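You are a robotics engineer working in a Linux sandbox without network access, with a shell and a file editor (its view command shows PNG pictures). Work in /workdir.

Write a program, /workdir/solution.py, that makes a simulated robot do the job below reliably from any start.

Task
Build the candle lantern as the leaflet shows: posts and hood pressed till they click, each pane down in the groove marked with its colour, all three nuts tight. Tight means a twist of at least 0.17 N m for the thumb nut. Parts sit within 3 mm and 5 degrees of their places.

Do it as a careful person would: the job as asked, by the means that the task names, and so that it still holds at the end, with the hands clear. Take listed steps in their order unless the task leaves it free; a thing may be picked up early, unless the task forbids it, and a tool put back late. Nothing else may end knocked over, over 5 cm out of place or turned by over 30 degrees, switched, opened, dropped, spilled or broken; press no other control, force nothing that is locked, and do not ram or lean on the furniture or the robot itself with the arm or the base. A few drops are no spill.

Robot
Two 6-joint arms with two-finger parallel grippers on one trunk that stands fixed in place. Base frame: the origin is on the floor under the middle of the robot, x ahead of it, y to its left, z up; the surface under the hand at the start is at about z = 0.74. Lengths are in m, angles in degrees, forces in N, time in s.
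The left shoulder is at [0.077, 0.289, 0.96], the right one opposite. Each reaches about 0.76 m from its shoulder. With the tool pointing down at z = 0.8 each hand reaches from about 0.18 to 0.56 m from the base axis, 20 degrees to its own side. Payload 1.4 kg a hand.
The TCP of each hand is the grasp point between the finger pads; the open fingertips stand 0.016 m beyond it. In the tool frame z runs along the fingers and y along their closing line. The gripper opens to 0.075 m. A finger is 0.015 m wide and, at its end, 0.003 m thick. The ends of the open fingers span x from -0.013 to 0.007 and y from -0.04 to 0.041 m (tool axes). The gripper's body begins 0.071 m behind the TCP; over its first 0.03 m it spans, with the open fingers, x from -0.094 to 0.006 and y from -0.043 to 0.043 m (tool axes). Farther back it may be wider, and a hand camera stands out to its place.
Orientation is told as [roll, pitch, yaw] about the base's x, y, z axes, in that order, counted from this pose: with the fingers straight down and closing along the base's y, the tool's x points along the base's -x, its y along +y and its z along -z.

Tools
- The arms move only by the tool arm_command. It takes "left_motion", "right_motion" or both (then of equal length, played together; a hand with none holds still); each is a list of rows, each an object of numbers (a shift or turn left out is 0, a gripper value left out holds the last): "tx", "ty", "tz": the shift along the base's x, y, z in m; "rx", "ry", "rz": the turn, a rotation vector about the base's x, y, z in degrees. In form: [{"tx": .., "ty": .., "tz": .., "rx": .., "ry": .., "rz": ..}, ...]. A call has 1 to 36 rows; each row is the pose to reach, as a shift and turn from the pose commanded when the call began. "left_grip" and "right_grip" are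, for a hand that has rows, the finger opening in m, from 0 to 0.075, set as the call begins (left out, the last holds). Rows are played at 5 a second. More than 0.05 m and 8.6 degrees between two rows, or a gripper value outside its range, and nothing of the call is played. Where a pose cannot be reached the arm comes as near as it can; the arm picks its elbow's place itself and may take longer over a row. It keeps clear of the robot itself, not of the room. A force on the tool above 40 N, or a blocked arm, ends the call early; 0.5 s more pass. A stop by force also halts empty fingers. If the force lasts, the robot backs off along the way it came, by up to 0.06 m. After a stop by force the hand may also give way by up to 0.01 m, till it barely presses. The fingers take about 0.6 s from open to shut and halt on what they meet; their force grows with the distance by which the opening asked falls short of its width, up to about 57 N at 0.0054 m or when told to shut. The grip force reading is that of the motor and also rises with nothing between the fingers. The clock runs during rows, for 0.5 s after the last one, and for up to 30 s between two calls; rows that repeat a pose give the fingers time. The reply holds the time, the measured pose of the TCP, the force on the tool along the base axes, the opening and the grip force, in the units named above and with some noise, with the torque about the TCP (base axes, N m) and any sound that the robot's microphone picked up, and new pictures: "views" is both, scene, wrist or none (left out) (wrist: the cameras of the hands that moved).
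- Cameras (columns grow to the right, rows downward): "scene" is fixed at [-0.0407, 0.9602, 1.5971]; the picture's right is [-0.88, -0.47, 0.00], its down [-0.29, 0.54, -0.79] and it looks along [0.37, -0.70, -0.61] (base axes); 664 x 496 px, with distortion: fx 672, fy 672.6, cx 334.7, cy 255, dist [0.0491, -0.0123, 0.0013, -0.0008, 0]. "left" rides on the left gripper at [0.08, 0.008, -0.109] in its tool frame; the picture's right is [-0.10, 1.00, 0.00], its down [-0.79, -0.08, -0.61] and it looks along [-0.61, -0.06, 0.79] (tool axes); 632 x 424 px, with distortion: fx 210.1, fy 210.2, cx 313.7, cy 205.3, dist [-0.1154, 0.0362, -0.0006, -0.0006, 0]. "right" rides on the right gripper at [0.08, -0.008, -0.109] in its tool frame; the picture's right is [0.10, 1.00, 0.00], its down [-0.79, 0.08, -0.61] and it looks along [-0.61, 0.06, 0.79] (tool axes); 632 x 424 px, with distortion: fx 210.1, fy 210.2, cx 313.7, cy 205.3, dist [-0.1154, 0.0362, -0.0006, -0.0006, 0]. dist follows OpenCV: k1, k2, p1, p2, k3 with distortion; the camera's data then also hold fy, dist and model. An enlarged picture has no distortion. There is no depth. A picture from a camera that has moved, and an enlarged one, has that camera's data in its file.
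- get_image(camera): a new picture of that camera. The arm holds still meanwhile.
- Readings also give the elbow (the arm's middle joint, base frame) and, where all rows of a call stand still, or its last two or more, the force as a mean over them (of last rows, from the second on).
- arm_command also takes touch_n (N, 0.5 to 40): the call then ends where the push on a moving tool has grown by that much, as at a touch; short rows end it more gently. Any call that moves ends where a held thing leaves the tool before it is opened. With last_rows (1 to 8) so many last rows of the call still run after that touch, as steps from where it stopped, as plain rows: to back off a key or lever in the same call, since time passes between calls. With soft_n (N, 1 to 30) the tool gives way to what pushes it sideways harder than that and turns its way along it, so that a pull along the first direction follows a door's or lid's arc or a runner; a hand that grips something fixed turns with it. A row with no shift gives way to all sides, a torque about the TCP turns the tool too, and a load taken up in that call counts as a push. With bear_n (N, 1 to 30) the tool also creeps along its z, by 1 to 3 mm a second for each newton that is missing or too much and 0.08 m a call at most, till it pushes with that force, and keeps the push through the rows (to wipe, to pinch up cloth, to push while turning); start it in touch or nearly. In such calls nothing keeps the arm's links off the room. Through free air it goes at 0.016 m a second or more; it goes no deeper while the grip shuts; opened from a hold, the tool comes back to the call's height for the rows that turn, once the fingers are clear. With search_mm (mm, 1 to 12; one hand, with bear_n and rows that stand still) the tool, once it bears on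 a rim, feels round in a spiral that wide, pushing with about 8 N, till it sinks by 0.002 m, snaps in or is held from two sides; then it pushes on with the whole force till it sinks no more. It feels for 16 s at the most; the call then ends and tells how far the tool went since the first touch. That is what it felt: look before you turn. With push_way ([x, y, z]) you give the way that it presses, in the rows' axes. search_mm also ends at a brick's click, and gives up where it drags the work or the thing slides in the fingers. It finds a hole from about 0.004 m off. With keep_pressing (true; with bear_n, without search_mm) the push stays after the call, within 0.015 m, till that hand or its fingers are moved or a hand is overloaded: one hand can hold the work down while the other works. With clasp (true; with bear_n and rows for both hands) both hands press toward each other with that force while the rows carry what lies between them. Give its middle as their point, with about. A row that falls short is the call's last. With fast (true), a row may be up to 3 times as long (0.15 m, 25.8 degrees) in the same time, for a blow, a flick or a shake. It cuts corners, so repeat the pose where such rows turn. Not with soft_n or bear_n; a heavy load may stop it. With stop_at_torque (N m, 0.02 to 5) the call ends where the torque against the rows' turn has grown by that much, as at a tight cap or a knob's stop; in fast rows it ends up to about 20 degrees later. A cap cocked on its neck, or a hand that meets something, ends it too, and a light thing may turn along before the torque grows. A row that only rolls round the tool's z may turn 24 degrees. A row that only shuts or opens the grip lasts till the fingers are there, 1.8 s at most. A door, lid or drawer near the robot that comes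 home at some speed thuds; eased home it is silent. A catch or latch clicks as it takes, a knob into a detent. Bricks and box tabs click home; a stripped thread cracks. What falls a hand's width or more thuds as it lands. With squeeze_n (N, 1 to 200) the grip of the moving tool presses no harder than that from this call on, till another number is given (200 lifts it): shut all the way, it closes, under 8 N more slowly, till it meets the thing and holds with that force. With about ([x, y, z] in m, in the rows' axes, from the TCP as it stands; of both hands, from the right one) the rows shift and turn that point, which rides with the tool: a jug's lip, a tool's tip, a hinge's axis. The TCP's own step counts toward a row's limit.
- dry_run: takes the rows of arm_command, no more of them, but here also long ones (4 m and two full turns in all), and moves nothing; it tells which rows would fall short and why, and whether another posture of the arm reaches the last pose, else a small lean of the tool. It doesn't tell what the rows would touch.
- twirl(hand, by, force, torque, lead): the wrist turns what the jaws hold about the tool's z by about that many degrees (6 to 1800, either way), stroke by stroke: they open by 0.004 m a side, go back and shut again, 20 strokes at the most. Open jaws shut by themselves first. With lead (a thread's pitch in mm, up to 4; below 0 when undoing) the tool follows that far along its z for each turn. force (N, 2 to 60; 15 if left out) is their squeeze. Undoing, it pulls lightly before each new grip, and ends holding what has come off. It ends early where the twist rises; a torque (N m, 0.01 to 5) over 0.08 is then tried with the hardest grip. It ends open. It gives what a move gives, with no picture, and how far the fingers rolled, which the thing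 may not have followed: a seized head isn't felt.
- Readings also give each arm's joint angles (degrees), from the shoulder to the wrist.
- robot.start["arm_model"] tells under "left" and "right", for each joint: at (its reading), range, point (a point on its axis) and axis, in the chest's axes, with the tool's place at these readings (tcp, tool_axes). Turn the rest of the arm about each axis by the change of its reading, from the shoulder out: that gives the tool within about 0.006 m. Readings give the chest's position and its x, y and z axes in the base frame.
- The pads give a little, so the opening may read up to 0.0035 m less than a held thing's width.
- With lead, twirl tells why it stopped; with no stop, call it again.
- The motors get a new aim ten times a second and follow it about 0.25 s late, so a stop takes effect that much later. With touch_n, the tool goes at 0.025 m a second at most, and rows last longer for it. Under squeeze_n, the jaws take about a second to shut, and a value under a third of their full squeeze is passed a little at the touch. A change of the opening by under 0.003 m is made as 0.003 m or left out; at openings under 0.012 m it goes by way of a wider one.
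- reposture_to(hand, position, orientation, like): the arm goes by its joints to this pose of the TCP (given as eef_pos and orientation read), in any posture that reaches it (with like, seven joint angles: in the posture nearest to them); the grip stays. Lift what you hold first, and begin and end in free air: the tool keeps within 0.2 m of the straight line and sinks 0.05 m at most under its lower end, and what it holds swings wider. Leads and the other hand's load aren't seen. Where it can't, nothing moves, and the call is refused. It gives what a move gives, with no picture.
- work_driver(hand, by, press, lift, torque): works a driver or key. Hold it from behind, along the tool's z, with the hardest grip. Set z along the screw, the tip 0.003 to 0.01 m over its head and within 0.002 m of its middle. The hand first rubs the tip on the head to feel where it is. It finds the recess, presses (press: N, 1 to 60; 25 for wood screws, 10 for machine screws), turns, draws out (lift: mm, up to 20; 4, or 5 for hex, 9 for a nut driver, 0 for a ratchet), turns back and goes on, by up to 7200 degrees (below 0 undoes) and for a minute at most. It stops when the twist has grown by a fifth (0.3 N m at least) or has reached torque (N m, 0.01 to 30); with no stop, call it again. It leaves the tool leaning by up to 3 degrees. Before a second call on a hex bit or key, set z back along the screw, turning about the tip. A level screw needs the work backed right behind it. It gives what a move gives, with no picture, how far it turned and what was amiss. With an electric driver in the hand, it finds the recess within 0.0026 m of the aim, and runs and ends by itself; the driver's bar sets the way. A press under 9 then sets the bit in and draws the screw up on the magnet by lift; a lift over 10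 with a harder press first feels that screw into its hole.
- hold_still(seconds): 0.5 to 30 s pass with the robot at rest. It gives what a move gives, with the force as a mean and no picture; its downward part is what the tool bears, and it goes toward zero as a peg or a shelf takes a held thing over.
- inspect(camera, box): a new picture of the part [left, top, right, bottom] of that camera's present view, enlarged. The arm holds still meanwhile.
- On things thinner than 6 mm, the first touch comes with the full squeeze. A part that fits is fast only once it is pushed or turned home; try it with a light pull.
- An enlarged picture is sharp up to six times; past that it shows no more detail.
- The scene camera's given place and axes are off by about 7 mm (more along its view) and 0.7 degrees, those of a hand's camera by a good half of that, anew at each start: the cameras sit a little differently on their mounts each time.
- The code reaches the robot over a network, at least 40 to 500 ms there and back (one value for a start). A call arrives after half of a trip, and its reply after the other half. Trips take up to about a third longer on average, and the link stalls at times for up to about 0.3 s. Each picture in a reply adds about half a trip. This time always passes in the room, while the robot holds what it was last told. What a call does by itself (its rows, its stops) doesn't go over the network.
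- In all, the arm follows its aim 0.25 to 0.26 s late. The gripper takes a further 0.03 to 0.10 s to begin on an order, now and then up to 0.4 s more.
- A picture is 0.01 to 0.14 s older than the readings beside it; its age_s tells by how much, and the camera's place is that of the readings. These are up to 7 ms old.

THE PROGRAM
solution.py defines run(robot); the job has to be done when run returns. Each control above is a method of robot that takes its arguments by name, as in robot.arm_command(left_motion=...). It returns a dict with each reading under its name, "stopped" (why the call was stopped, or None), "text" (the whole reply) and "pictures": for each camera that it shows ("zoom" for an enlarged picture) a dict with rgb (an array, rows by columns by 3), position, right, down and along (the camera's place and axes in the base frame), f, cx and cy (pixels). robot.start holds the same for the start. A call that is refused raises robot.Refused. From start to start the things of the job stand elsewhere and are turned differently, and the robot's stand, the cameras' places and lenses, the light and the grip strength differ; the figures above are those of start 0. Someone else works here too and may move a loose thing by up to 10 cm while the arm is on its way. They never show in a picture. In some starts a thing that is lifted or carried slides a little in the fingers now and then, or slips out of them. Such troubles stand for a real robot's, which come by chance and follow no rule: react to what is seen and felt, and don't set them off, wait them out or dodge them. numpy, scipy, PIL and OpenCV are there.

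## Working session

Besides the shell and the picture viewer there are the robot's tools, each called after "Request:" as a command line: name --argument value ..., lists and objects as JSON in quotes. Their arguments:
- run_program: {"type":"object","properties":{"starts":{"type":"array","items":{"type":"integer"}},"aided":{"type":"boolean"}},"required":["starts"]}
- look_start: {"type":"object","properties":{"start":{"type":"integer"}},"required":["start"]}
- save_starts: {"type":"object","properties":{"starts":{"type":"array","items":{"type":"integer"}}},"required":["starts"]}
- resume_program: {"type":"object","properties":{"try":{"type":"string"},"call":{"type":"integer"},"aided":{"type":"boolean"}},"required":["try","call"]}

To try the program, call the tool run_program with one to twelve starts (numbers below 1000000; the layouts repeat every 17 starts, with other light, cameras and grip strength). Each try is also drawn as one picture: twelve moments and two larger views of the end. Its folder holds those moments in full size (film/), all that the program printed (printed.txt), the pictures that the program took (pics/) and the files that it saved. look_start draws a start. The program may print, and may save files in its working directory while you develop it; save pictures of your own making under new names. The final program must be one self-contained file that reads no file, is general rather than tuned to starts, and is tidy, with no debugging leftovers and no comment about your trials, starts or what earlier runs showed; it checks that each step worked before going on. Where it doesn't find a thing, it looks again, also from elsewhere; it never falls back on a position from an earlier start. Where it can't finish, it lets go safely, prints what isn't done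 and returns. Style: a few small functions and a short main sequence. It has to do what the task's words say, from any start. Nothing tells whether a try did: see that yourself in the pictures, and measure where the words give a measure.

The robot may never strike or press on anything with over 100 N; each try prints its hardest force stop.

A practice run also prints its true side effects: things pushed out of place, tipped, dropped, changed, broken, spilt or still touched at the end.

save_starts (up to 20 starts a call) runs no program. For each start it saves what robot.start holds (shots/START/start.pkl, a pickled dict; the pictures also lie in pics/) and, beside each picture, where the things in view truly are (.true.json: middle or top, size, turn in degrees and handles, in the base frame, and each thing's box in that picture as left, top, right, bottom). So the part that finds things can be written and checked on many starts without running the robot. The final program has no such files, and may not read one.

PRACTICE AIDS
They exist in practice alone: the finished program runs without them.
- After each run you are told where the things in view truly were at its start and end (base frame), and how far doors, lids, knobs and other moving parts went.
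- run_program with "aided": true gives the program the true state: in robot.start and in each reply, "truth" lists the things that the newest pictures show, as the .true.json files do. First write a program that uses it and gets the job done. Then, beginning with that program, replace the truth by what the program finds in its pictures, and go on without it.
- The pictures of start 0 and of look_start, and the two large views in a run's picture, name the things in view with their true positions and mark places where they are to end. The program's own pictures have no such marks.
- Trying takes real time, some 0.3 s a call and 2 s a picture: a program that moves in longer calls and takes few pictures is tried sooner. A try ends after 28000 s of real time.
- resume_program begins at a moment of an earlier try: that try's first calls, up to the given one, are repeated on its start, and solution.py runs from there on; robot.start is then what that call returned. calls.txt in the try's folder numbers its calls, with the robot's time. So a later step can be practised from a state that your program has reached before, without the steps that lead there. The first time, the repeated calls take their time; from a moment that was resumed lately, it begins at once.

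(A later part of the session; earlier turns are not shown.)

```bash
cd /workdir; cat src/e_cell.py src/f_survey.py
```

```text
# ---------------------------------------------------------------- the table and what is on it

class Thing:
    """A part or a rack.  It stands free, or goes along with a parent: a thing or an arm."""

    def __init__(self, kind, place, parent=None):
        self.kind, self.children, self.parent, self.orange, self.done = kind, [], None, None, False
        self.put(place, parent)
        self.home = parent, self.local

    def put(self, place, parent=None):
        if self.parent:
            self.parent.children.remove(self)
        if parent:
            parent.children.append(self)
        self.parent, self.local = parent, inverse(parent.place) @ place if parent else place

    @property
    def place(self):
        return self.parent.place @ self.local if self.parent else self.local

    @property
    def skin(self):
        return apply(self.place, self.whole().skin)

    @property
    def middle(self):
        skin = self.skin
        return (skin.min(0) + skin.max(0)) / 2

    def whole(self):
        """The thing's shape together with that of its children."""
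        return sum((child.whole().at(child.local) for child in self.children), self.kind.shape)

    def family(self):
        return [self, *self.children]


@dataclass
class Sighting:
    """A thing (or None, for the fingers) as a camera saw it."""
    camera: Camera
    posture: tuple
    thing: Thing
    seen: np.ndarray
    weight: np.ndarray

    def misfit(self):
        """The weighted misfit, and its slopes by the camera's errors and by the thing's place."""
        place, slopes = self.camera.placed(self.posture)
        target = self.thing.place if self.thing else self.camera.places(*self.posture)[-1]
        if not self.thing:
            slopes[:, :36] = 0
        return (self.weight @ gap(self.seen, inverse(place) @ target),
                -self.weight @ carry(inverse(target)) @ slopes, self.weight[:, (0, 1, 5)])


class Cell:
    """The robot and all that is known of the table."""

    def __init__(self, robot):
        self.scene, self.arms = Camera(robot, 'scene'), [Arm(robot, 'left'), Arm(robot, 'right')]
        self.arms[0].partner, self.arms[1].partner = self.arms[::-1]
        self.things, self.sightings, self.edge, self.marks = [], [], None, {}

    def all(self, kind):
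        return [thing for thing in self.things if thing.kind is kind]

    @property
    def lantern(self):
        return self.all(BASE)[0]

    def shapes(self, without=()):
        return [t.kind.shape.at(t.place) for t in self.things if t not in without]

    def hiders(self, without=(), panes=False):
        shapes = self.shapes(without if panes else [*without, *self.all(PANE)])
        return [body for shape in shapes for body in shape.solids]

    def obstacles(self, without=()):
        return np.concatenate([shape.skin for shape in self.shapes(without)] + [np.zeros((1, 3))])

    def look(self, camera, points, margin):
        view = camera.look(points, margin)
        for arm in self.arms:
            view.hiders += arm.shape().solids[:7] if arm is camera else (arm.shape() + arm.limbs()).solids
        return view

    def fit(self, thing, views, spread):
        return fit(views, thing.whole(), thing.place, spread, self.hiders(thing.family()))

    def note(self, view, thing, found):
        """Keep a fit for the calibration."""
        cover = np.linalg.inv(found.firmness + np.eye(6)) + doubt(0.0003, 0.0003, 0.1, 0.1) ** 2
        self.sightings.append(Sighting(view.camera, view.posture, thing, inverse(view.place) @ found.place,
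                                       np.linalg.cholesky(np.linalg.inv(cover)).T))

    def calibrate(self):
        """Find the errors of cameras and arms, and the places of the things, that fit all sightings."""
        cameras = [self.scene, *self.arms]
        things = list(dict.fromkeys(s.thing for s in self.sightings if s.thing))
        ends = np.cumsum([0] + [len(c.errors) for c in cameras] + [3] * len(things))
        columns = {owner: slice(a, b) for owner, a, b in zip(cameras + things, ends, ends[1:])}
        sizes = np.concatenate([c.sizes for c in cameras] + [np.ones(3 * len(things))])
        for tolerance in (1e6, 1e3, 100, 30):
            firmness, pull = np.diag(sizes ** -2.0), np.zeros(len(sizes))
            for camera in cameras:
                pull[columns[camera]] = (camera.usual - camera.errors) / camera.sizes ** 2
            for sighting in self.sightings:
                misfit, by_camera, by_thing = sighting.misfit()
                slopes = np.zeros((6, len(sizes)))
                slopes[:, columns[sighting.camera]] = by_camera
                if sighting.thing:
                    slopes[:, columns[sighting.thing]] = by_thing
                trust = 1 / (1 + misfit @ misfit / tolerance)
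                firmness += trust * slopes.T @ slopes
                pull -= trust * slopes.T @ misfit
            step = np.linalg.solve(firmness, pull)
            for camera in cameras:
                own = columns[camera]
                camera.errors = camera.errors + step[own]
                camera.spread = np.linalg.cholesky(np.linalg.inv(firmness[own, own]))
            for thing in things:
                x, y, turn = step[columns[thing]]
                thing.put(nudge(thing.place, (x, y, 0, 0, 0, turn)))


def blur_of(view, place):
    """How far a thing may seem off in a view, for want of knowing the camera's place."""
    return joined(carry(inverse(place)) @ view.camera.placed(view.posture)[1] @ view.camera.spread,
                  doubt(0.0007, 0.0007, 0.15, 0.15))


# ---------------------------------------------------------------- moving without touching

# The room that each solid of the hand needs, and that it would like to have.
NEEDS = np.array([-0.001] * 2 + [0.001] * 4 + [0.004] * 4)
LIKES = np.array([0.003] * 2 + [0.008] * 4 + [0.018] * 4)
RESERVE = np.array([4, 4, 12, 3, 4, 3]) * DEGREE
PACE = np.array([0.08] * 3 + [0.15] * 3)
AWKWARD = 10


def crowding(places, opening, obstacles, margin=0.0, load=()):
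    """How much the arm is crowded in a posture: 0 if it is free, infinite if it would touch."""
    tool, solids = places[-1], hand_shape(round(min(opening, WIDE), 3)).solids + list(load)
    near = apply(inverse(tool), obstacles[norm(obstacles - tool[:3, 3]) < 0.25 + margin])
    rooms = []
    for body in solids:
        close = near[norm(near - body.middle) < body.radius + 0.02 + margin]
        distances = (close @ body.faces[:, :3].T + body.faces[:, 3]).max(1)
        rooms.append(distances.min(initial=(body.corners @ tool[2, :3]).min() + tool[2, 3] - TABLE))
    elbow, wrist = places[2:4, :3, 3]
    joints = [wrist, (2 * wrist + elbow) / 3, (wrist + 2 * elbow) / 3]
    rooms.append(min(min(norm(obstacles - joint).min(), joint[2] - TABLE) for joint in joints) - 0.05)
    needs, likes = (np.r_[limits, [limits[2]] * len(load), limits[-1]] for limits in (NEEDS, LIKES))
    if (rooms < needs).any():
        return np.inf
    return 2 * (np.maximum((likes + margin - rooms) / (likes + margin - needs), 0) ** 2).sum()


def overreach(angles):
    """How far the joints come into the reserve that is kept for corrections."""
    return max(0, (LOWEST + RESERVE - angles).max(), (angles - HIGHEST + RESERVE.min()).max())


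def strain(angles):
    """How awkward a posture is."""
    bend, beyond = (angles[2] - STRAIGHT) / DEGREE, overreach(angles)
    return (2 * (max(0, 45 - bend) / 33) ** 2 + (angles[4] / 1.1) ** 2 + 0.6 * (angles[5] / 1.9) ** 4
            + 2 * AWKWARD * (beyond > 0) + 100 * beyond)


def ascent(arm, angles):
    """Postures from this one upward, drawn in where the arm must."""
    tool, path = arm.places(angles)[-1], [angles]
    inward = unit((arm.shoulder - tool)[:3, 3] * (1, 1, 0))
    while tool[2, 3] < TABLE + 0.4:
        for step in (UP, unit(2 * UP + inward), unit(UP + inward), unit(UP + 2 * inward), inward):
            higher = arm.solve(pose(0.016 * step) @ tool)
            if higher is not None and (len(path) < 4 or overreach(higher) <= overreach(path[-1])):
                break
        else:
            break
        tool = pose(0.016 * step) @ tool
        path.append(higher)
    return path


def joint_line(arm, start, end):
    change = gap(arm.places(start)[-1], arm.places(end)[-1])
    count = max(norm(change[:3]) / 0.03, norm(change[3:]) / (7 * DEGREE), (abs(end - start) / PACE).max())
    return np.linspace(start, end, int(count) + 2)


def route(cell, arm, angles, opening=None):
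    """A path up, across and down to a posture, as high as it takes to clear everything."""
    obstacles = np.r_[cell.obstacles(arm.children), arm.partner.shape().skin[::3], arm.partner.limbs().skin[::13]]
    load = [body.at(thing.local) for thing in arm.children for body in thing.kind.shape.solids]
    width, routes = max(arm.opening, opening or 0), []
    up, down = ascent(arm, arm.angles), ascent(arm, angles)
    heights = [np.array([arm.places(a)[-1, 2, 3] for a in path[:-1]]) for path in (up, down)]

    def tightness(posture, margin):
        return min(crowding(arm.places(posture), width, obstacles, margin, load), 100)

    upright_cost = functools.lru_cache(None)(lambda k, n: tightness((up, down)[k][n], 0))
    for height in np.arange(TABLE, TABLE + 0.43, 0.032):
        rise, fall = (int((h < height).sum()) for h in heights)
        across = joint_line(arm, up[rise], down[fall])
        margin = min(0.008 + 0.005 * len(across), 0.038)
        tight = sum(tightness(posture, margin) for posture in np.linspace(across[0], across[-1], 2 * len(across)))
        passed = sum(upright_cost(k, n) for k, count in enumerate((rise, fall)) for n in range(2, count))
        routes.append((tight + passed + 0.03 * (rise + fall), [*up[:rise + 1], *across, *down[fall::-1]]))
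        if tight < 0.2:
            break
    cost, path = min(routes, key=lambda option: option[0])
    say(f'travel {arm.name} cost {cost:.2f} rows {len(path)} of {len(routes)}')  #DEV
    if cost >= 100:
        raise Trouble('no free way')
    return [np.mean(path[k:k + 3], 0) for k in range(len(path))]


def travel(cell, arm, angles, opening=None):
    arm.glide(route(cell, arm, angles, opening), opening)
    if abs(arm.angles - angles).max() > 0.1:
        arm.take_over(arm.reply)
        raise Trouble('the arm falls short')


def parking(arm):
    return np.array([42 * arm.side, 2, 6, -14, 0, -7 * arm.side]) * DEGREE


def parked(arm):
    return abs(arm.angles - parking(arm)).max() < 0.1


def park(cell, arm):
    if not parked(arm):
        travel(cell, arm, parking(arm))


def go_alone(cell, arm, angles, opening=None):
    """Travel with the other arm out of the way."""
    park(cell, arm.partner)
    travel(cell, arm, angles, opening)


def gazing(point, distance, yaw, tilt, lean, roll=0):
    """The tool's place for its camera to see a point, lean degrees off the fingers' direction."""
    axes = (pointing((0, 0, 0), yaw, tilt) @ turned(roll))[:3, :3]
    return pose(point - axes @ (distance * np.array([-np.sin(lean * DEGREE), 0, np.cos(lean * DEGREE)])
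                                + (0.08, 0, -0.109)), axes)


def bearing_to(arm, point):
    return heading(point[:2] - arm.shoulder[:2, 3])


def aloft(arm, tool):
    """The angles for a place of the tool that is well above all on the table, or None."""
    lowest = min(tool[2, 3], (tool @ arm.mount)[2, 3])
    return arm.solve(tool) if lowest > TABLE + 0.21 and tool[0, 3] > 0.2 and tool[1, 3] * arm.side > -0.12 else None


# ---------------------------------------------------------------- finding things

LANDMARKS = (BASE, ROOF, FRAME, POST_RACK, PANE_RACK)
LOOSE = (CUP, HOOD, NUT, NUT, NUT, CANDLE)
SEEN, SURE = 0.3, 0.42
LOOKALIKES = {
    BASE: [pose(), turned(60)],
    ROOF: [pose(), turned(60)],
    PANE_RACK: [pose((k * PITCH, 0, 0)) for k in (-1, 0, 1)],
    POST_RACK: [pose((0, k * PITCH, 0)) @ turned(a) for k in (-1, 0, 1) for a in (0, 180)]}


def table_spots(point, radius, step):
    x, y = np.mgrid[0.24:0.84:step, -0.6:0.6:step]
    spots = np.c_[x.ravel(), y.ravel(), np.full(x.size, TABLE)]
    return spots[norm((spots - point)[:, :2]) < radius]


def clearance(points, obstacles):
    """How far each point lies from the nearest obstacle, seen from above."""
    return cKDTree(obstacles[:, :2]).query(points[:, :2])[0]


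def new_thing(kind, place):
    thing = Thing(kind, place)
    for part, local in RACKED.get(kind, ()):
        Thing(part, place @ local, thing)
    return thing


def upright(place):
    return standing(place[:3, 3], heading(place[:3, 0]))


def candidates(cell, views, thing, point=0, radius=2):
    """Fits of a thing that may stand at any free spot near a point, the best first."""
    kind, shape, hiders = thing.kind, thing.whole(), cell.hiders(thing.family(), panes=True)
    spots = table_spots(point, radius, 0.008 if kind in LANDMARKS else 0.004)
    obstacles = cell.obstacles(thing.family())
    spots = spots[clearance(spots, obstacles[obstacles[:, 2] < TABLE + 0.06]) > 0.01]
    starts = [turned(heading(thing.place[:3, 0]) + a - kind.period / 2) for a in range(0, kind.period or 1, 12)]
    fits = [fit(views, shape, guess, joined(doubt(0.005, 0.002, 0.3, 7), 0.3 * blur_of(views[0], guess)), hiders)
            for guess in scan(views, shape, kind.hue, starts, spots, hiders)]
    return sorted(fits, key=lambda found: -found.quality)


def scene_views(cell):
    for arm in cell.arms:
        park(cell, arm)
    return [cell.look(cell.scene, np.array([0.53, y, TABLE]), 0.3) for y in (0.3, 0, -0.3)]


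def hand_views(cell):
    """Wide pictures of the table from the hands, one place after the other."""
    for x, y, tilt in ((0.48, 0.3, 10), (0.7, 0.35, 35), (0.42, 0.1, 5), (0.64, 0.08, 30)):
        for arm in cell.arms:
            point = np.array([x, y * arm.side, TABLE])
            yield view_from_above(cell, arm, point, 0.24, tilt)


def view_from_above(cell, arm, point, radius, tilt=10):
    for tilt, distance in itertools.product(range(tilt, 70, 5), (0.42, 0.47, 0.37)):
        angles = aloft(arm, gazing(point, distance, bearing_to(arm, point), tilt, 12))
        if angles is not None and strain(angles) < 2:
            (travel if abs(point[1]) > 0.25 else go_alone)(cell, arm, angles)
            break
    return cell.look(arm, point, radius)


def find_landmarks(cell):
    missing = list(LANDMARKS)
    for views in itertools.chain([scene_views(cell)], ([view] for view in hand_views(cell))):
        things = [new_thing(kind, pose()) for kind in missing]
        finds = [(found, thing) for thing in things for found in candidates(cell, views, thing)]
        for found, thing in sorted(finds, key=lambda find: 0.1 * (find[1].kind is FRAME) - find[0].quality):
            free = clearance(apply(found.place, thing.kind.shape.skin), cell.obstacles()).min() > 0.003
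            if found.quality > SURE and thing.kind in missing and free:
                thing.put(upright(found.place))
                cell.things += thing.family()
                missing.remove(thing.kind)
        if not missing:
            return
    raise Trouble('not found: ' + ', '.join(kind.name for kind in missing))


def note_scene(cell):
    """Let the fixed camera see the large things."""
    for thing in cell.things:
        if thing.kind in (BASE, ROOF, FRAME, POST_RACK):
            view = cell.look(cell.scene, thing.skin, 0.03)
            found = cell.fit(thing, [view], joined(blur_of(view, thing.place), doubt(0.004, 0.001, 0.1, 1.5)))
            if found.quality > SURE:
                cell.note(view, thing, found)
                cell.calibrate()


def vantages(cell, arm, random):
    """Postures from which an arm sees a large thing, with how that sight hangs on the arm's errors."""
    marks = [t for t in cell.things if t.kind is BASE or t.kind in (ROOF, FRAME, POST_RACK) and t.place[1, 3] * arm.side > 0]
    for thing, point in [(t, t.middle) for t in marks] * 200:
        distance, yaw, *leans = random.uniform((0.22, -80, 0, 5, -35), (0.42, 80, 55, 22, 35))
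        angles = aloft(arm, gazing(point, distance, bearing_to(arm, point) + yaw, *leans))
        if angles is not None and strain(angles) < 2:
            slopes = carry(inverse(thing.place)) @ arm.placed((angles, np.zeros(6)))[1]
            yield thing, angles, np.linalg.solve(doubt(0.0005, 0.0005, 0.15, 0.15), slopes) * (0.3 / max(distance, 0.3)) ** 2


def note_fingers(cell, arm):
    view = arm.look(arm.place[:3, 3], 0.045)
    found = fit([view], finger_shape(arm.opening), arm.places(*view.posture)[-1], doubt(0.004, 0.005, 0.4, 0.4))
    if found.quality > SEEN:
        cell.note(view, None, found)


def calibrate_arm(cell, arm, random):
    """Look at the fingers and at the large things, each time from where there is most to learn."""
    def worth(choice):
        thing, angles, slopes = choice
        news, known = slopes @ arm.spread, seen.count(thing)
        return (np.linalg.slogdet(np.eye(6) + news @ news.T)[1] - 0.5 * abs(angles - arm.angles).max()
                - (known * 0.5 - 20 * (count < 3) if thing.kind is BASE else known * 1.5))

    choices = list(vantages(cell, arm, random))
    for count in range(min(24, len(choices))):
        seen = [s.thing for s in cell.sightings if s.camera is arm]
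        if len(seen) >= 15:
            return
        thing, angles, _ = choices.pop(np.argmax([worth(choice) for choice in choices]))
        with contextlib.suppress(Trouble):
            travel(cell, arm, angles, WIDE)
            if seen.count(None) < 2:
                note_fingers(cell, arm)
            view = cell.look(arm, thing.skin, 0.04 if len(seen) < 4 else 0.015)
            found = cell.fit(thing, [view], joined(blur_of(view, thing.place), doubt(0.004, 0.001, 0.1, 1.5)))
            if found.quality > SEEN:
                cell.note(view, thing, found)
                cell.calibrate()
    raise Trouble(f'the {arm.name} camera does not make out the parts')


def close_views(cell, thing):
    """Pictures of a thing from near by, the most promising first."""
    point, choices = thing.middle, []
    hiders, skin = cell.hiders(thing.family()), apply(thing.place, thing.kind.shape.skin[::7])
    for arm, yaw, tilt, distance in itertools.product(cell.arms, (0, -35, 35), (5, 20, 35, 50), (0.27, 0.33, 0.4)):
        tool = gazing(point, distance, bearing_to(arm, point) + yaw, tilt, 12)
        angles = None if arm.children else aloft(arm, tool)
        if angles is not None:
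            blocked = hidden(skin, (tool @ arm.mount)[:3, 3], hiders).mean()
            choices.append((5 * blocked + 10 * distance + 0.3 * strain(angles) - point[1] * arm.side, arm, angles))
    for _, arm, angles in sorted(choices, key=lambda choice: choice[0])[:12:3]:
        go_alone(cell, arm, angles, WIDE)
        yield cell.look(arm, thing.skin, 0.03)


def look_closely(cell, thing, count):
    """Whether one of so many near pictures shows a thing about its place, which is then set right."""
    for view in itertools.islice(close_views(cell, thing), count):
        found = cell.fit(thing, [view], joined(blur_of(view, thing.place), doubt(0.008, 0.0005, 0.1, 5)))
        if found.quality > SURE:
            thing.put(upright(found.place))
            return True
    return False


def follow_hints(cell, views, thing):
    """Look closely wherever any one picture hints at a thing."""
    last = thing.place, thing.parent
    hints = [found for view in views for found in candidates(cell, [view], thing)]
    for hint in sorted(hints, key=lambda found: -found.quality)[:5]:
        thing.put(upright(hint.place))
        if look_closely(cell, thing, 1):
            return thing
    thing.put(*last)
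    raise Trouble(f'the {thing.kind.name} is not to be found')


def settle(cell, thing):
    """Tell a thing's place from those in which it looks nearly the same."""
    changes = LOOKALIKES[thing.kind]
    shape, hiders, scores = thing.whole(), cell.hiders(thing.family()), np.zeros(len(changes))
    for view in close_views(cell, thing):
        found = cell.fit(thing, [view], joined(blur_of(view, thing.place), doubt(0.008, 0.001, 0.1, 2)))
        if found.quality > SEEN:
            thing.put(upright(found.place))
            scores += [Outline(view, shape, p, hiders).measure(p, 1)[2].mean() for p in found.place @ changes]
        say('settle',scores)  #DEV
        if np.ptp(np.sort(scores)[-2:]) > 0.015:
            return thing.put(thing.place @ changes[scores.argmax()])
    raise Trouble(f'it is unclear how the {thing.kind.name} stands')


def redness(view, points, hiders):
    """How much red exceeds green at those of the points that show."""
    points = points[view.shows(view.project(points)) & ~hidden(points, view.place[:3, 3], hiders + view.hiders)]
    red, green = (view.gather(view.light.transpose(2, 0, 1), k, points) for k in (0, 1))
    return (red - green) / (red + green + 1e-3)


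def read_colours(cell, thing, patches):
    """Which three of six patches (points, and the solids that spoil their look) are orange."""
    samples = [[] for _ in patches]
    for view in close_views(cell, thing):
        found = cell.fit(thing, [view], joined(blur_of(view, thing.place), doubt(0.002, 0.001, 0.1, 1)))
        shift, eye = found.place @ inverse(thing.place), view.place[:3, 3]
        for sample, (points, others) in zip(samples, patches):
            points = apply(shift, points)
            sample.extend(redness(view, points[~hidden(2 * points - eye, eye, others)], cell.hiders(thing.family())))
        if min(map(len, samples)) >= 10:
            levels = np.array([np.median(sample) for sample in samples])
            say('levels',levels)  #DEV
            if np.diff(np.sort(levels))[2] > 0.12:
                return levels > np.median(levels)
    raise Trouble(f'the colours on the {thing.kind.name} are unclear')


def read_marks(cell, base):
    mark = np.r_[oblong(0.002, 0.012, 0.016), oblong(0.002, 0.007, 0.016), oblong(0.002, 0.002, 0.016)]
    marks = read_colours(cell, base, [(apply(base.place @ corner(a, MARK_RADIUS, 0), mark), []) for a in SIDES])
    cell.marks = dict(zip(SIDES, marks))


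def read_panes(cell, rack):
    panes = rack.children
    face = np.array([(0, y, z) for y in np.linspace(-0.023, 0.023, 9) for z in np.linspace(0.04, 0.122, 14)])
    patches = [(apply(pane.place, face), [PANE.shape.solids[0].at(p.place) for p in panes if p is not pane])
               for pane in panes]
    for pane, orange in zip(panes, read_colours(cell, rack, patches)):
        pane.orange = orange


def find_edge(cell, views):
    """The table's front edge is where its bright top begins."""
    x, y = np.mgrid[0.15:0.45:0.002, -0.4:0.4:0.02]
    points, rises = np.stack([x, y, np.full(x.shape, TABLE)], -1), 0
    for view in views:
        light = view.gather(view.light.transpose(2, 0, 1), 1, points)
        rise = (light[4:] - light[:-4]) / (light[4:] + light[:-4] + 0.02)
        rises += np.where(np.minimum(light[4:], light[:-4]) > 0, np.clip(rise, -0.5, 0.5), 0).sum(1)
    cell.edge = x[2 + rises.argmax(), 0]


def find_loose(cell):
    missing, views, more = list(LOOSE), scene_views(cell), hand_views(cell)
    for count in (4, 2, 2):
        views += itertools.islice(more, count)
        for kind in dict.fromkeys(missing):
            for found in candidates(cell, views, Thing(kind, pose())):
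                free = clearance(apply(found.place, kind.shape.skin), cell.obstacles()).min() > 0.001
                if kind in missing and free and found.quality > SURE:
                    cell.things.append(Thing(kind, upright(found.place)))
                    missing.remove(kind)
        if not missing:
            break
    for kind in missing:
        cell.things.append(follow_hints(cell, views, Thing(kind, pose())))
    find_edge(cell, views)


def survey(cell):
    random = np.random.default_rng(len(cell.sightings))
    cell.things, cell.sightings = [], []
    find_landmarks(cell)
    note_scene(cell)
    for arm in cell.arms:
        calibrate_arm(cell, arm, random)
        park(cell, arm)
    for kind in LOOKALIKES:
        settle(cell, *cell.all(kind))
    find_loose(cell)


def searching_views(cell, point):
    """Ever more pictures of the table: first around a point, then all over."""
    free = [arm for arm in cell.arms if not arm.children]
    arm = min(free, key=lambda arm: norm(point - arm.shoulder[:3, 3]))
    views = [view_from_above(cell, arm, point, 0.17)]
    yield views, 0.15
    views = views + scene_views(cell)
    yield views, 0.25
    more = hand_views(cell)
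    for _ in range(2):
        views = views + list(itertools.islice(more, 4))
        yield views, 2


def find_again(cell, thing, nooks=()):
    """Find a thing that may have moved: where it was, in one of the nooks (holder, place), or on the table."""
    last, hiders = thing.place, cell.hiders(thing.family())
    point = standing(last[:3, 3])[:3, 3]
    for views, radius in searching_views(cell, point):
        finds = [(fit(views, thing.whole(), place, joined(blur_of(views[0], place), doubt(0.003, 0.002, 1, 2)), hiders),
                  holder) for holder, place in nooks]
        finds += [(found, None) for found in candidates(cell, views, thing, point, radius)]
        found, holder = max(finds, key=lambda find: find[0].quality, default=(Fit(None, None, 0), None))
        if found.quality > SURE:
            thing.put(found.place if holder else upright(found.place), holder)
            break
    else:
        follow_hints(cell, views, thing)
    say('FOUND', thing.kind.name, found.quality, holder and holder.kind.name, thing.place[:3, 3] - last[:3, 3])  #DEV
    if thing.kind in LOOKALIKES and norm(gap(last, thing.place) * (10, 10, 0, 0, 0, 1)) > 0.1:
        settle(cell, thing)
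        thing.put(min(thing.place @ thing.kind.turns(), key=lambda place: norm(gap(last, place)[3:])))
```

```bash
cd /workdir; cat src/g_plan.py src/h_skills.py
```

```text
# ---------------------------------------------------------------- choosing arms, grips and places

TILTS = (10, 18, 26, 34, 42, 49, 54, 60, 65)
HOVER = 0.01


@dataclass
class Plan:
    """An arm, the tool's place in the part's axes, and the part's places at the start and the end."""
    cost: float
    tilt: float = 90
    arm: Arm = None
    hold: np.ndarray = None
    start: np.ndarray = None
    end: np.ndarray = None


def holding(grip, yaw, tilt):
    """The tool's place in a part's axes: the pads' middle line at the point, their lowest corner at the floor."""
    past = (grip.point[2] - grip.floor - 0.007 * np.sin(tilt * DEGREE)) / np.cos(tilt * DEGREE)
    tool = pointing(grip.point, yaw, tilt) @ pose((0, 0, max(past, 0.004) - 0.016))
    return raised(tool, grip.floor - apply(tool, np.array([0.007, 0, 0.016]))[2])


def holds(kind):
    return [(tilt, holding(kind.grip, yaw, tilt)) for tilt in TILTS for yaw in kind.grip.yaws]


def easiest(arm, places, hold, rise, opening, obstacles):
    """The cost of the place where the hand gets best at a part and can rise with it, and that place."""
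    options, best = [], (np.inf, None)
    for place in places:
        high = arm.solve(raised(place @ hold, rise))
        low = high if high is None else arm.solve(place @ hold)
        if low is not None:
            options.append(((strain(high) + strain(low)) / 2, place, (low, (low + high) / 2, high)))
    for cost, place, postures in sorted(options, key=lambda option: option[0]):
        for posture in postures:
            if cost < best[0]:
                cost += crowding(arm.places(posture), opening, obstacles)
        if cost < best[0]:
            best = cost, place
    return best


def lift_for(thing):
    """How far a thing must go straight up to come free."""
    return 0.034 if not thing.parent or thing.parent.kind is not BASE else thing.kind.mouths[0] + HOVER


def plan(cell, thing, end, rise):
    """The best way to bring a thing to an end, coming down there by rise."""
    kind, best = thing.kind, Plan(np.inf)
    starts, ends = thing.place @ kind.turns(), end @ kind.turns()
    here, there = cell.obstacles(), cell.obstacles([thing])
    if thing.parent in cell.arms:
        hold = inverse(thing.local)
        cost, end = easiest(thing.parent, ends, hold, rise, kind.grip.width + 0.012, there)
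        return Plan(cost, 0, thing.parent, hold, thing.place, end) if cost < np.inf else best
    for (tilt, hold), arm in itertools.product(holds(kind), cell.arms):
        cost = (tilt / 40) ** 2
        if cost < best.cost:
            taking, start = easiest(arm, starts, hold, lift_for(thing), kind.grip.width + 0.02, here)
            if cost + taking < best.cost:
                putting, end = easiest(arm, ends, hold, rise, kind.grip.width + 0.012, there)
                if cost + taking + putting < best.cost:
                    best = Plan(cost + taking + putting, tilt, arm, hold, start, end)
    return best


def free_spots(cell, thing, kept_free=np.zeros((0, 3))):
    """Places on the table with room around them, those in easy reach first."""
    spots = table_spots(0, 2, 0.02)
    spots = spots[(spots[:, 0] > cell.edge + 0.035) & (spots[:, 0] < 0.62) & (abs(spots[:, 1]) < 0.48)]
    room = clearance(spots, np.r_[cell.obstacles([thing]), kept_free]) - np.ptp(thing.skin[:, :2], axis=0).max() / 2
    reach = np.min([norm((spots - arm.shoulder[:3, 3])[:, :2]) for arm in cell.arms], 0)
    costs = abs(reach - 0.37) + 2 * np.maximum(0.05 - room, 0) + 0.15 * norm(spots - thing.middle)
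    costs[room < 0.015] = np.inf
    while costs.min() < np.inf:
        spot = spots[costs.argmin()]
        costs[norm(spots - spot) < 0.05] = np.inf
        yield standing(spot, heading(thing.place[:3, 0]))


def station(cell):
    """Where to build: near the edge between the racks, turned so that the arms reach all the sides."""
    base, choices = cell.lantern, []
    fixed = np.concatenate([t.skin for t in cell.things if t.kind in LANDMARKS and t is not base])
    for x, y in itertools.product(max(cell.edge + 0.08, 0.39) + np.arange(3) * 0.01, np.arange(-0.06, 0.16, 0.005)):
        place = standing((x, y), bearing_to(cell.arms[0], np.array([x, y])) + 72)
        room = clearance(footprint(place), fixed).min()
        choices.append((abs(y - 0.04) + 3 * x + 4 * max(0.022 - room, 0) + (room < 0.004), place))
    return min(choices, key=lambda choice: choice[0])[1]


def footprint(place):
    return np.concatenate([polygon(48, radius, 0) for radius in (0.092, 0.07, 0.045, 0.02)]) + place[:3, 3]


def viewpoint(cell, thing, way, rise):
    """The posture in which the free hand best watches a thing go to the end of its way."""
    watcher, hand = way.arm.partner, hand_shape(round(thing.kind.grip.width, 3))
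    hands = [hand.at(raised(way.end @ way.hold, height)) for height in (0, rise, rise + 0.04)]
    obstacles = np.concatenate([cell.obstacles([thing]), way.arm.limbs().skin[::13]] + [h.skin[::3] for h in hands])
    sights = [apply(raised(way.end, height), thing.kind.shape.skin[::9]) for height in (0, rise)]
    point, hiders = (sights[1].mean(0) + cell.lantern.middle) / 2, cell.hiders([thing])
    own_line = unit((way.end @ way.hold @ way.arm.mount - way.end)[:2, 3])
    choices = []
    for yaw, tilt, distance in itertools.product((0, -25, 25, -50, 50), (20, 35, 50), (0.28, 0.33, 0.38)):
        choices.append(aloft(watcher, gazing(point, distance, bearing_to(watcher, point) + yaw, tilt, 18)))

    def cost(angles):
        places = watcher.places(angles)
        eye = (places[-1] @ watcher.mount)[:3, 3]
        blocked = sum(hidden(points, eye, hiders + shape.solids).mean() for points, shape in zip(sights, hands))
        return (0.5 * strain(angles) + 2 * blocked + 2 * (own_line @ unit((eye - way.end[:3, 3])[:2])) ** 2
                + 5 * norm(eye - point) + 3 * crowding(places, WIDE, obstacles, 0.06)
                + 0.3 * abs(angles - watcher.angles).max())

    return min((angles for angles in choices if angles is not None), key=cost)


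# ---------------------------------------------------------------- taking and putting

UNSTEADY = (SLEEVE, POST, PANE)
RAKED = {CUP: (0.004, 0, 0.014), NUT: (0.005, 0, 0.02)}


def rise_by(arm, height):
    arm.glide(ascent(arm, arm.angles)[:2 + int(height / 0.016)])


def press(arm, point, force):
    """Bear down at a point without leaning the hand, unless that asks too much of the wrist."""
    beyond = arm.bearing(arm.angles, point, -force * UP)
    if abs(beyond).max() < 12 * DEGREE:
        aim = arm.aiming(arm.angles) + beyond
        arm.play([*np.linspace(arm.aim, aim, 3 + int(force / 4))[1:], aim])


def reach_for(cell, thing, way, opening):
    """Look at a thing from above and go down to it."""
    arm = way.arm
    thing.put(way.start, thing.parent)
    go_alone(cell, arm, ascent(arm, *arm.way([thing.place @ way.hold]))[:5][-1], opening)
    view = cell.look(arm, thing.skin, 0.012 if thing.parent else 0.025)
    spread = doubt(0.003, 0.0005, 1.2, 1.5) if thing.parent else doubt(0.005, 0.0005, 0.2, 1.5)
    found = cell.fit(thing, [view], joined(blur_of(view, thing.place), spread))
    if found.quality < SEEN:
        raise Trouble(f'the {thing.kind.name} is not where it was')
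    thing.put(found.place, thing.parent)
    path = ascent(arm, *arm.way([thing.place @ way.hold]))
    arm.glide(path[3:0:-1] or path)
    arm.reach(thing.place @ way.hold, 0.0012)


def pinch(arm, kind, squeeze=200):
    arm.grip(0, squeeze)
    say('pinched', kind.name, arm.opening)  #DEV
    if not arm.grips(kind):
        raise Trouble(f'the fingers missed the {kind.name}')


def take(cell, thing, way):
    """Grasp a thing, and draw it out of what holds it."""
    arm, holder, lift = way.arm, thing.parent, lift_for(thing)
    if not arm:
        raise Trouble(f'no hand can bring the {thing.kind.name} there')
    if holder is not arm:
        reach_for(cell, thing, way, thing.kind.grip.width + 0.02)
        pinch(arm, thing.kind)
        arm.relax()
        offset = apply(inverse(arm.place), (thing.place @ way.hold)[:3, 3]) * (1, 0, 1)
        thing.put(arm.place @ pose(offset) @ inverse(way.hold), arm)
        arm.expect_weight(thing.kind.weight)
        if holder:
            arm.move(raised(arm.place, lift), 0.006)


def draw_near(cell, thing):
    """Drag a low thing that is hardly in reach nearer, under the tips of the shut fingers."""
    obstacles, ways = cell.obstacles([thing]), []
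    for arm, tilt, roll in itertools.product(cell.arms, (48, 54, 60), (90, -90)):
        hold = pointing(RAKED[thing.kind], 0, tilt) @ turned(roll) @ pose((0, 0, -0.016))
        cost, start = easiest(arm, thing.place @ thing.kind.turns(), hold, 0.03, 0, obstacles)
        ways.append(Plan(cost, tilt, arm, hold, start))
    way = min(ways, key=lambda way: way.cost)
    say('RAKE', thing.kind.name, [round(w.cost, 1) for w in ways])  #DEV
    if way.cost < np.inf:
        reach_for(cell, thing, way, 0)
        shifts = [spin(UP * (bearing_to(way.arm, thing.middle) + a) * DEGREE) @ (-0.06, 0, 0) for a in (0, -25, 25, -50, 50)]
        shift = max(shifts, key=lambda shift: clearance(thing.skin + shift, obstacles).min(initial=0.04))
        path = way.arm.way(line(way.arm.place, pose(shift) @ way.arm.place, 0.005))
        way.arm.bear_along([way.arm.angles] * 4 + path, 1.5)
        rise_by(way.arm, 0.04)
        thing.put(pose(shift) @ thing.place)
        find_again(cell, thing)


def release(thing, parent=None):
    arm = thing.parent
    arm.expect_weight(0)
    arm.relax()
    thing.put(thing.place, parent)
    arm.grip(thing.kind.grip.width + 0.012)


def looseness(thing):
    """How far a held thing may have slid and turned between the pads."""
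    if thing.kind is BASE:
        return carry(pose(thing.kind.grip.point)) @ doubt(0.002, 0.002, 4, 8)
    return carry(inverse(thing.local)) @ np.diag([0.003, 0.0004, 0.003, 0.006, 0.04, 0.006])


def see_held(cell, thing, slack=1):
    found = cell.fit(thing, [cell.look(thing.parent, thing.skin, 0.015 * slack)], slack * looseness(thing))
    if found.quality < SEEN:
        raise Trouble(f'the {thing.kind.name} has slipped')
    thing.put(found.place, thing.parent)


def transfer(cell, thing, way):
    """Take a thing and put it down.  The heavy base goes in one sweep, as the arm cannot halt with it in the air."""
    take(cell, thing, way)
    arm, place = way.arm, way.end
    path = route(cell, arm, *arm.way([raised(place, 0.02 + 0.014 * (thing.kind in UNSTEADY)) @ inverse(thing.local)]))
    if thing.kind is not BASE:
        arm.glide(path)
        see_held(cell, thing)
        path = []
    path += arm.way(raised(place, height) @ inverse(thing.local) for height in (0.013, 0.007, 0.003))
    aims = arm.leading(path)[0]
    arm.expect_weight(0)
    rest = arm.aiming(*arm.way([raised(place, -0.003) @ inverse(thing.local)]))
    arm.play([*aims, *np.linspace(aims[-1], rest, 5)[1:], rest])
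    release(thing)
    thing.put(upright(thing.place))
    rise_by(arm, 0.05)


# ---------------------------------------------------------------- fitting parts to the lantern

def register(cell, view, leads):
    """Make the lantern and a view of it agree, by moving the lantern if the view leads, else the view."""
    lantern = cell.lantern
    spread = joined(blur_of(view, lantern.place), doubt(0.002, 0.001, 0.2, 1))
    found = cell.fit(lantern, [view], spread)
    if found.quality < SEEN:
        return False
    if leads:
        lantern.put(found.place)
    view.place = lantern.place @ inverse(found.place) @ view.place
    cover = np.linalg.inv(found.firmness + np.linalg.inv(spread @ spread.T))
    view.blur = carry(lantern.place) @ joined(np.linalg.cholesky(cover), doubt(0.0001, 0.0001, 0.02, 0.02))
    return True


def measure(cell, arm, thing):
    """Find a thing's place at the lantern with both hands' cameras, in the frame of the working arm."""
    points = np.r_[cell.lantern.skin[::5], thing.skin[::5]]
    views = [cell.look(camera, points, 0.006) for camera in (arm, arm.partner) if not parked(camera)]
    views = [view for view in views if register(cell, view, view.camera is arm)]
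    if not views:
        raise Trouble('the lantern is not where it was')
    spread = looseness(thing) if thing.parent is views[0].camera else doubt(0.003, 0.003, 2, 2)
    firm, slid = (cell.fit(thing, views, joined(share * spread, carry(inverse(thing.place)) @ views[0].blur))
                  for share in (0.25, 1.3))
    found = slid if slid.quality > firm.quality + 0.08 else firm
    if found.quality < SEEN:
        raise Trouble(f'the {thing.kind.name} is not where it should be')
    thing.put(found.place, thing.parent)


def off_seat(cell, thing, seat):
    """How far a thing is from its seat: sideways, in height, and in degrees."""
    miss = gap(cell.lantern.place @ seat, thing.place)
    say('    off', (miss[:3] * 1e3).round(1), (miss[3:] / DEGREE).round(1))  #DEV
    return norm(miss[:2]), miss[2], norm(miss[3:6 if thing.kind.period else 5]) / DEGREE


def tool_at(cell, thing, seat, height):
    """The tool's place for the thing that it holds to be at a height above its seat."""
    return raised(cell.lantern.place @ seat, height) @ inverse(thing.local)


def line_up(cell, thing, seat, mouth):
    arm = thing.parent
    for height in (0.008, 0.004, 0.006, 0.003, 0.003):
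        if mouth == thing.kind.mouths[0]:
            arm.reach(tool_at(cell, thing, seat, mouth + height), 0.001, thing.local)
        else:
            arm.move(tool_at(cell, thing, seat, mouth + height), 0.006, False)
        measure(cell, arm, thing)
        aside, _, degrees = off_seat(cell, thing, seat)
        if aside < 0.0011 and degrees < 1.2 and height < 0.007:
            break


def wriggle(thing):
    """Bear lightly on a held thing while drawing its lower end round in a spiral, so that it finds its way in."""
    forces = [spin(UP * k * np.pi / 4) @ (0.4 + 0.045 * k, 0, -2.5) for k in range(32)]
    thing.parent.push(thing.place[:3, 3], forces + [-UP])
    say('    wriggled')  #DEV


def caught(thing):
    """Whether a held thing is kept from going to and fro."""
    arm, ends = thing.parent, []
    angles, point = arm.angles, thing.place[:3, 3]
    outward = unit((point - arm.shoulder[:3, 3]) * (1, 1, 0))
    for force in (2.5, -2.5):
        arm.play([arm.aiming(angles) + arm.bearing(angles, point, force * outward - UP)] * 3)
        ends.append(thing.place[:2, 3])
    say('    PLAY %.1f' % (1e3 * norm(ends[0] - ends[1])))  #DEV
    return norm(ends[0] - ends[1]) < 0.0055


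def sunk(cell, thing, seat, mouth):
    """Whether a held thing has gone into a mouth: by the arm's readings, or else by the pictures."""
    if off_seat(cell, thing, seat)[1] < mouth - 0.003:
        return True
    measure(cell, thing.parent, thing)
    return off_seat(cell, thing, seat)[1] < mouth - 0.004


def enter(cell, thing, seat, mouth):
    """Line a held thing up above a mouth and lower it in; where it stands on the rim, try again."""
    for _ in range(4):
        line_up(cell, thing, seat, mouth)
        thing.parent.move(tool_at(cell, thing, seat, max(mouth - 0.007, -0.002)), 0.003, False)
        if thing.kind is not NUT and sunk(cell, thing, seat, mouth):
            return
        wriggle(thing)
        if caught(thing) if thing.kind is NUT else sunk(cell, thing, seat, mouth):
            return
        say('RIM', thing.kind.name, mouth)  #DEV
    raise Trouble(f'the {thing.kind.name} does not go in')


def push_home(cell, thing, seat):
    """Lower a thing to its seat and press it lightly, or ever harder till it clicks."""
    arm = thing.parent
    arm.move(tool_at(cell, thing, seat, -0.002), 0.008, False)
    off_seat(cell, thing, seat)  #DEV
    point, arm.clicked = apply(thing.place, np.array(thing.kind.grip.point)), False
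    with contextlib.suppress(Trouble):
        for force in (12, 15, 18, 21, 25, 29) if thing.kind.clicks else (5,):
            if not arm.clicked:
                press(arm, point, force)
                say('    pressed', force)  #DEV
    off_seat(cell, thing, seat)  #DEV


def insert(cell, thing, way):
    """Take a thing, lower it into the seat at the end of its way, and see that it stays there."""
    take(cell, thing, way)
    kind, arm, lantern = thing.kind, way.arm, cell.lantern
    seat, rise = inverse(lantern.place) @ way.end, kind.mouths[0] + HOVER
    go_alone(cell, arm, *arm.way([tool_at(cell, thing, seat, rise)]))
    travel(cell, arm.partner, viewpoint(cell, thing, way, rise), WIDE)
    measure(cell, arm, thing)
    off_seat(cell, thing, seat)  #DEV
    for mouth in kind.mouths:
        enter(cell, thing, seat, mouth)
    push_home(cell, thing, seat)
    thing.done = kind.clicks and arm.clicked
    release(thing)
    rise_by(arm, 0.03)
    if not thing.done:
        measure(cell, arm, thing)
        aside, height, degrees = off_seat(cell, thing, seat)
        say('SEATED', kind.name, (1e3 * gap(lantern.place @ seat, thing.place)[:3]).round(1), '%.1f' % degrees)  #DEV
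        if aside > 0.005 or degrees > 5 or height > (0.0015 if kind.clicks else 0.0055):
            raise Trouble(f'the {kind.name} does not sit in its place')
    thing.put(lantern.place @ seat, lantern)
    lantern.put(upright(lantern.place))


# ---------------------------------------------------------------- screwing the nuts down

NUT_OPENING = NUT.grip.width + 0.012
SNUG, TIGHT = 0.06, 0.25


def stroke(cell, arm, nut, hold):
    """The longest run of postures, 8 degrees apart, in which a hand can turn a nut clockwise."""
    obstacles, runs = cell.obstacles([nut]), [[]]
    for angle in range(0, 720, 8):
        angles = arm.solve(raised(nut.place, 0.001) @ turned(-angle) @ hold)
        if angles is not None and strain(angles) < 2.5 and crowding(arm.places(angles), NUT_OPENING, obstacles) < 1:
            runs[-1].append(angles)
        else:
            runs.append([])
    return max(runs, key=len)


def nearest(arm, path):
    return norm(np.array(path) - arm.angles).argmin()


def turn(arm, path, force=0):
    """Turn a nut along a path, bearing lightly on it.  Returns the twist against the turn."""
    arm.bear_along(path, force)
    say('    turn', len(path), arm.reply[arm.name + '_ft_torque'], arm.reply[arm.name + '_wrist_force'], arm.opening, ((path[-1] - arm.angles) / DEGREE).round(1))  #DEV
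    return arm.reply[arm.name + '_ft_torque'][2]


def tighten(arm, path, idle):
    """Turn a nut on in small steps with the hardest grip, while it resists but is not tight.  Returns the twist."""
    pinch(arm, NUT)
    at, twists = min(nearest(arm, path), len(path) - 2), []
    while at < len(path) - 1:
        at += 0.5 if len(twists) < 2 else np.clip((TIGHT - max(twists[-2:])) / 0.1, 0.5, 2)
        angles = np.array([np.interp(at, range(len(path)), joint) for joint in np.transpose(path)])
        twists.append(turn(arm, [angles]) - idle)
        if len(twists) > 1 and np.mean(twists[-2:]) > TIGHT or len(twists) > 2 and np.mean(twists[-2:]) < SNUG:
            break
    return np.mean(twists[-2:])


def let_nut_go(arm):
    arm.relax()
    arm.grip(NUT_OPENING)


def reach_nut(cell, nut):
    """Put the open hand that can turn it farthest around a nut.  Returns the arm and its stroke."""
    choices = [(arm, holding(NUT.grip, 0, tilt), tilt) for arm in cell.arms for tilt in (10, 18, 26)]
    arm, hold, _ = max(choices, key=lambda choice: len(stroke(cell, choice[0], nut, choice[1])) - choice[2] / 4)
    path = stroke(cell, arm, nut, hold)
    say('STROKE', arm.name, _, len(path))  #DEV
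    if len(path) < 10:
        raise Trouble('no hand can turn the nut')
    go_alone(cell, arm, ascent(arm, path[len(path) // 2])[:3][-1], NUT_OPENING)
    register(cell, cell.look(arm, cell.lantern.skin, 0.006), True)
    path = stroke(cell, arm, nut, hold)
    arm.glide(ascent(arm, path[len(path) // 2])[1::-1])
    return arm, path


def run_down(arm, path):
    """Run a nut down with a grip so light that it slips once the nut is home, then tighten it."""
    idle, degrees, twist = [], 0, 0
    for _ in range(500 // len(path)):
        arm.glide(path[nearest(arm, path)::-1])
        if norm((arm.place - arm.places(path[0])[-1])[:3, 3]) > 0.0015:
            arm.reach(arm.places(path[0])[-1], 0.0012)
        nearly = degrees > 1700
        if twist < SNUG:
            pinch(arm, NUT, 8)
            try:
                idle.append(turn(arm, path[:-4] if nearly else path, 0 if nearly else 1))
            except Trouble:
                nearly = True
            degrees += 8 * nearest(arm, path)
        if nearly or twist >= SNUG:
            twist = tighten(arm, path, np.median(idle or [0.05]))
        let_nut_go(arm)
        if twist > TIGHT:
            say('TIGHT after', degrees, 'twist %.2f' % twist)  #DEV
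            return
    raise Trouble('the nut does not get tight')


def screw_down(cell, nut, seat):
    nut.local = seat
    arm, path = reach_nut(cell, nut)
    run_down(arm, path)
    rise_by(arm, 0.03)
    measure(cell, arm, nut)
    height, nut.local = off_seat(cell, nut, seat)[1], seat
    cell.lantern.put(upright(cell.lantern.place))
    if height > 0.003:
        raise Trouble('the nut is stuck on its rod')
```

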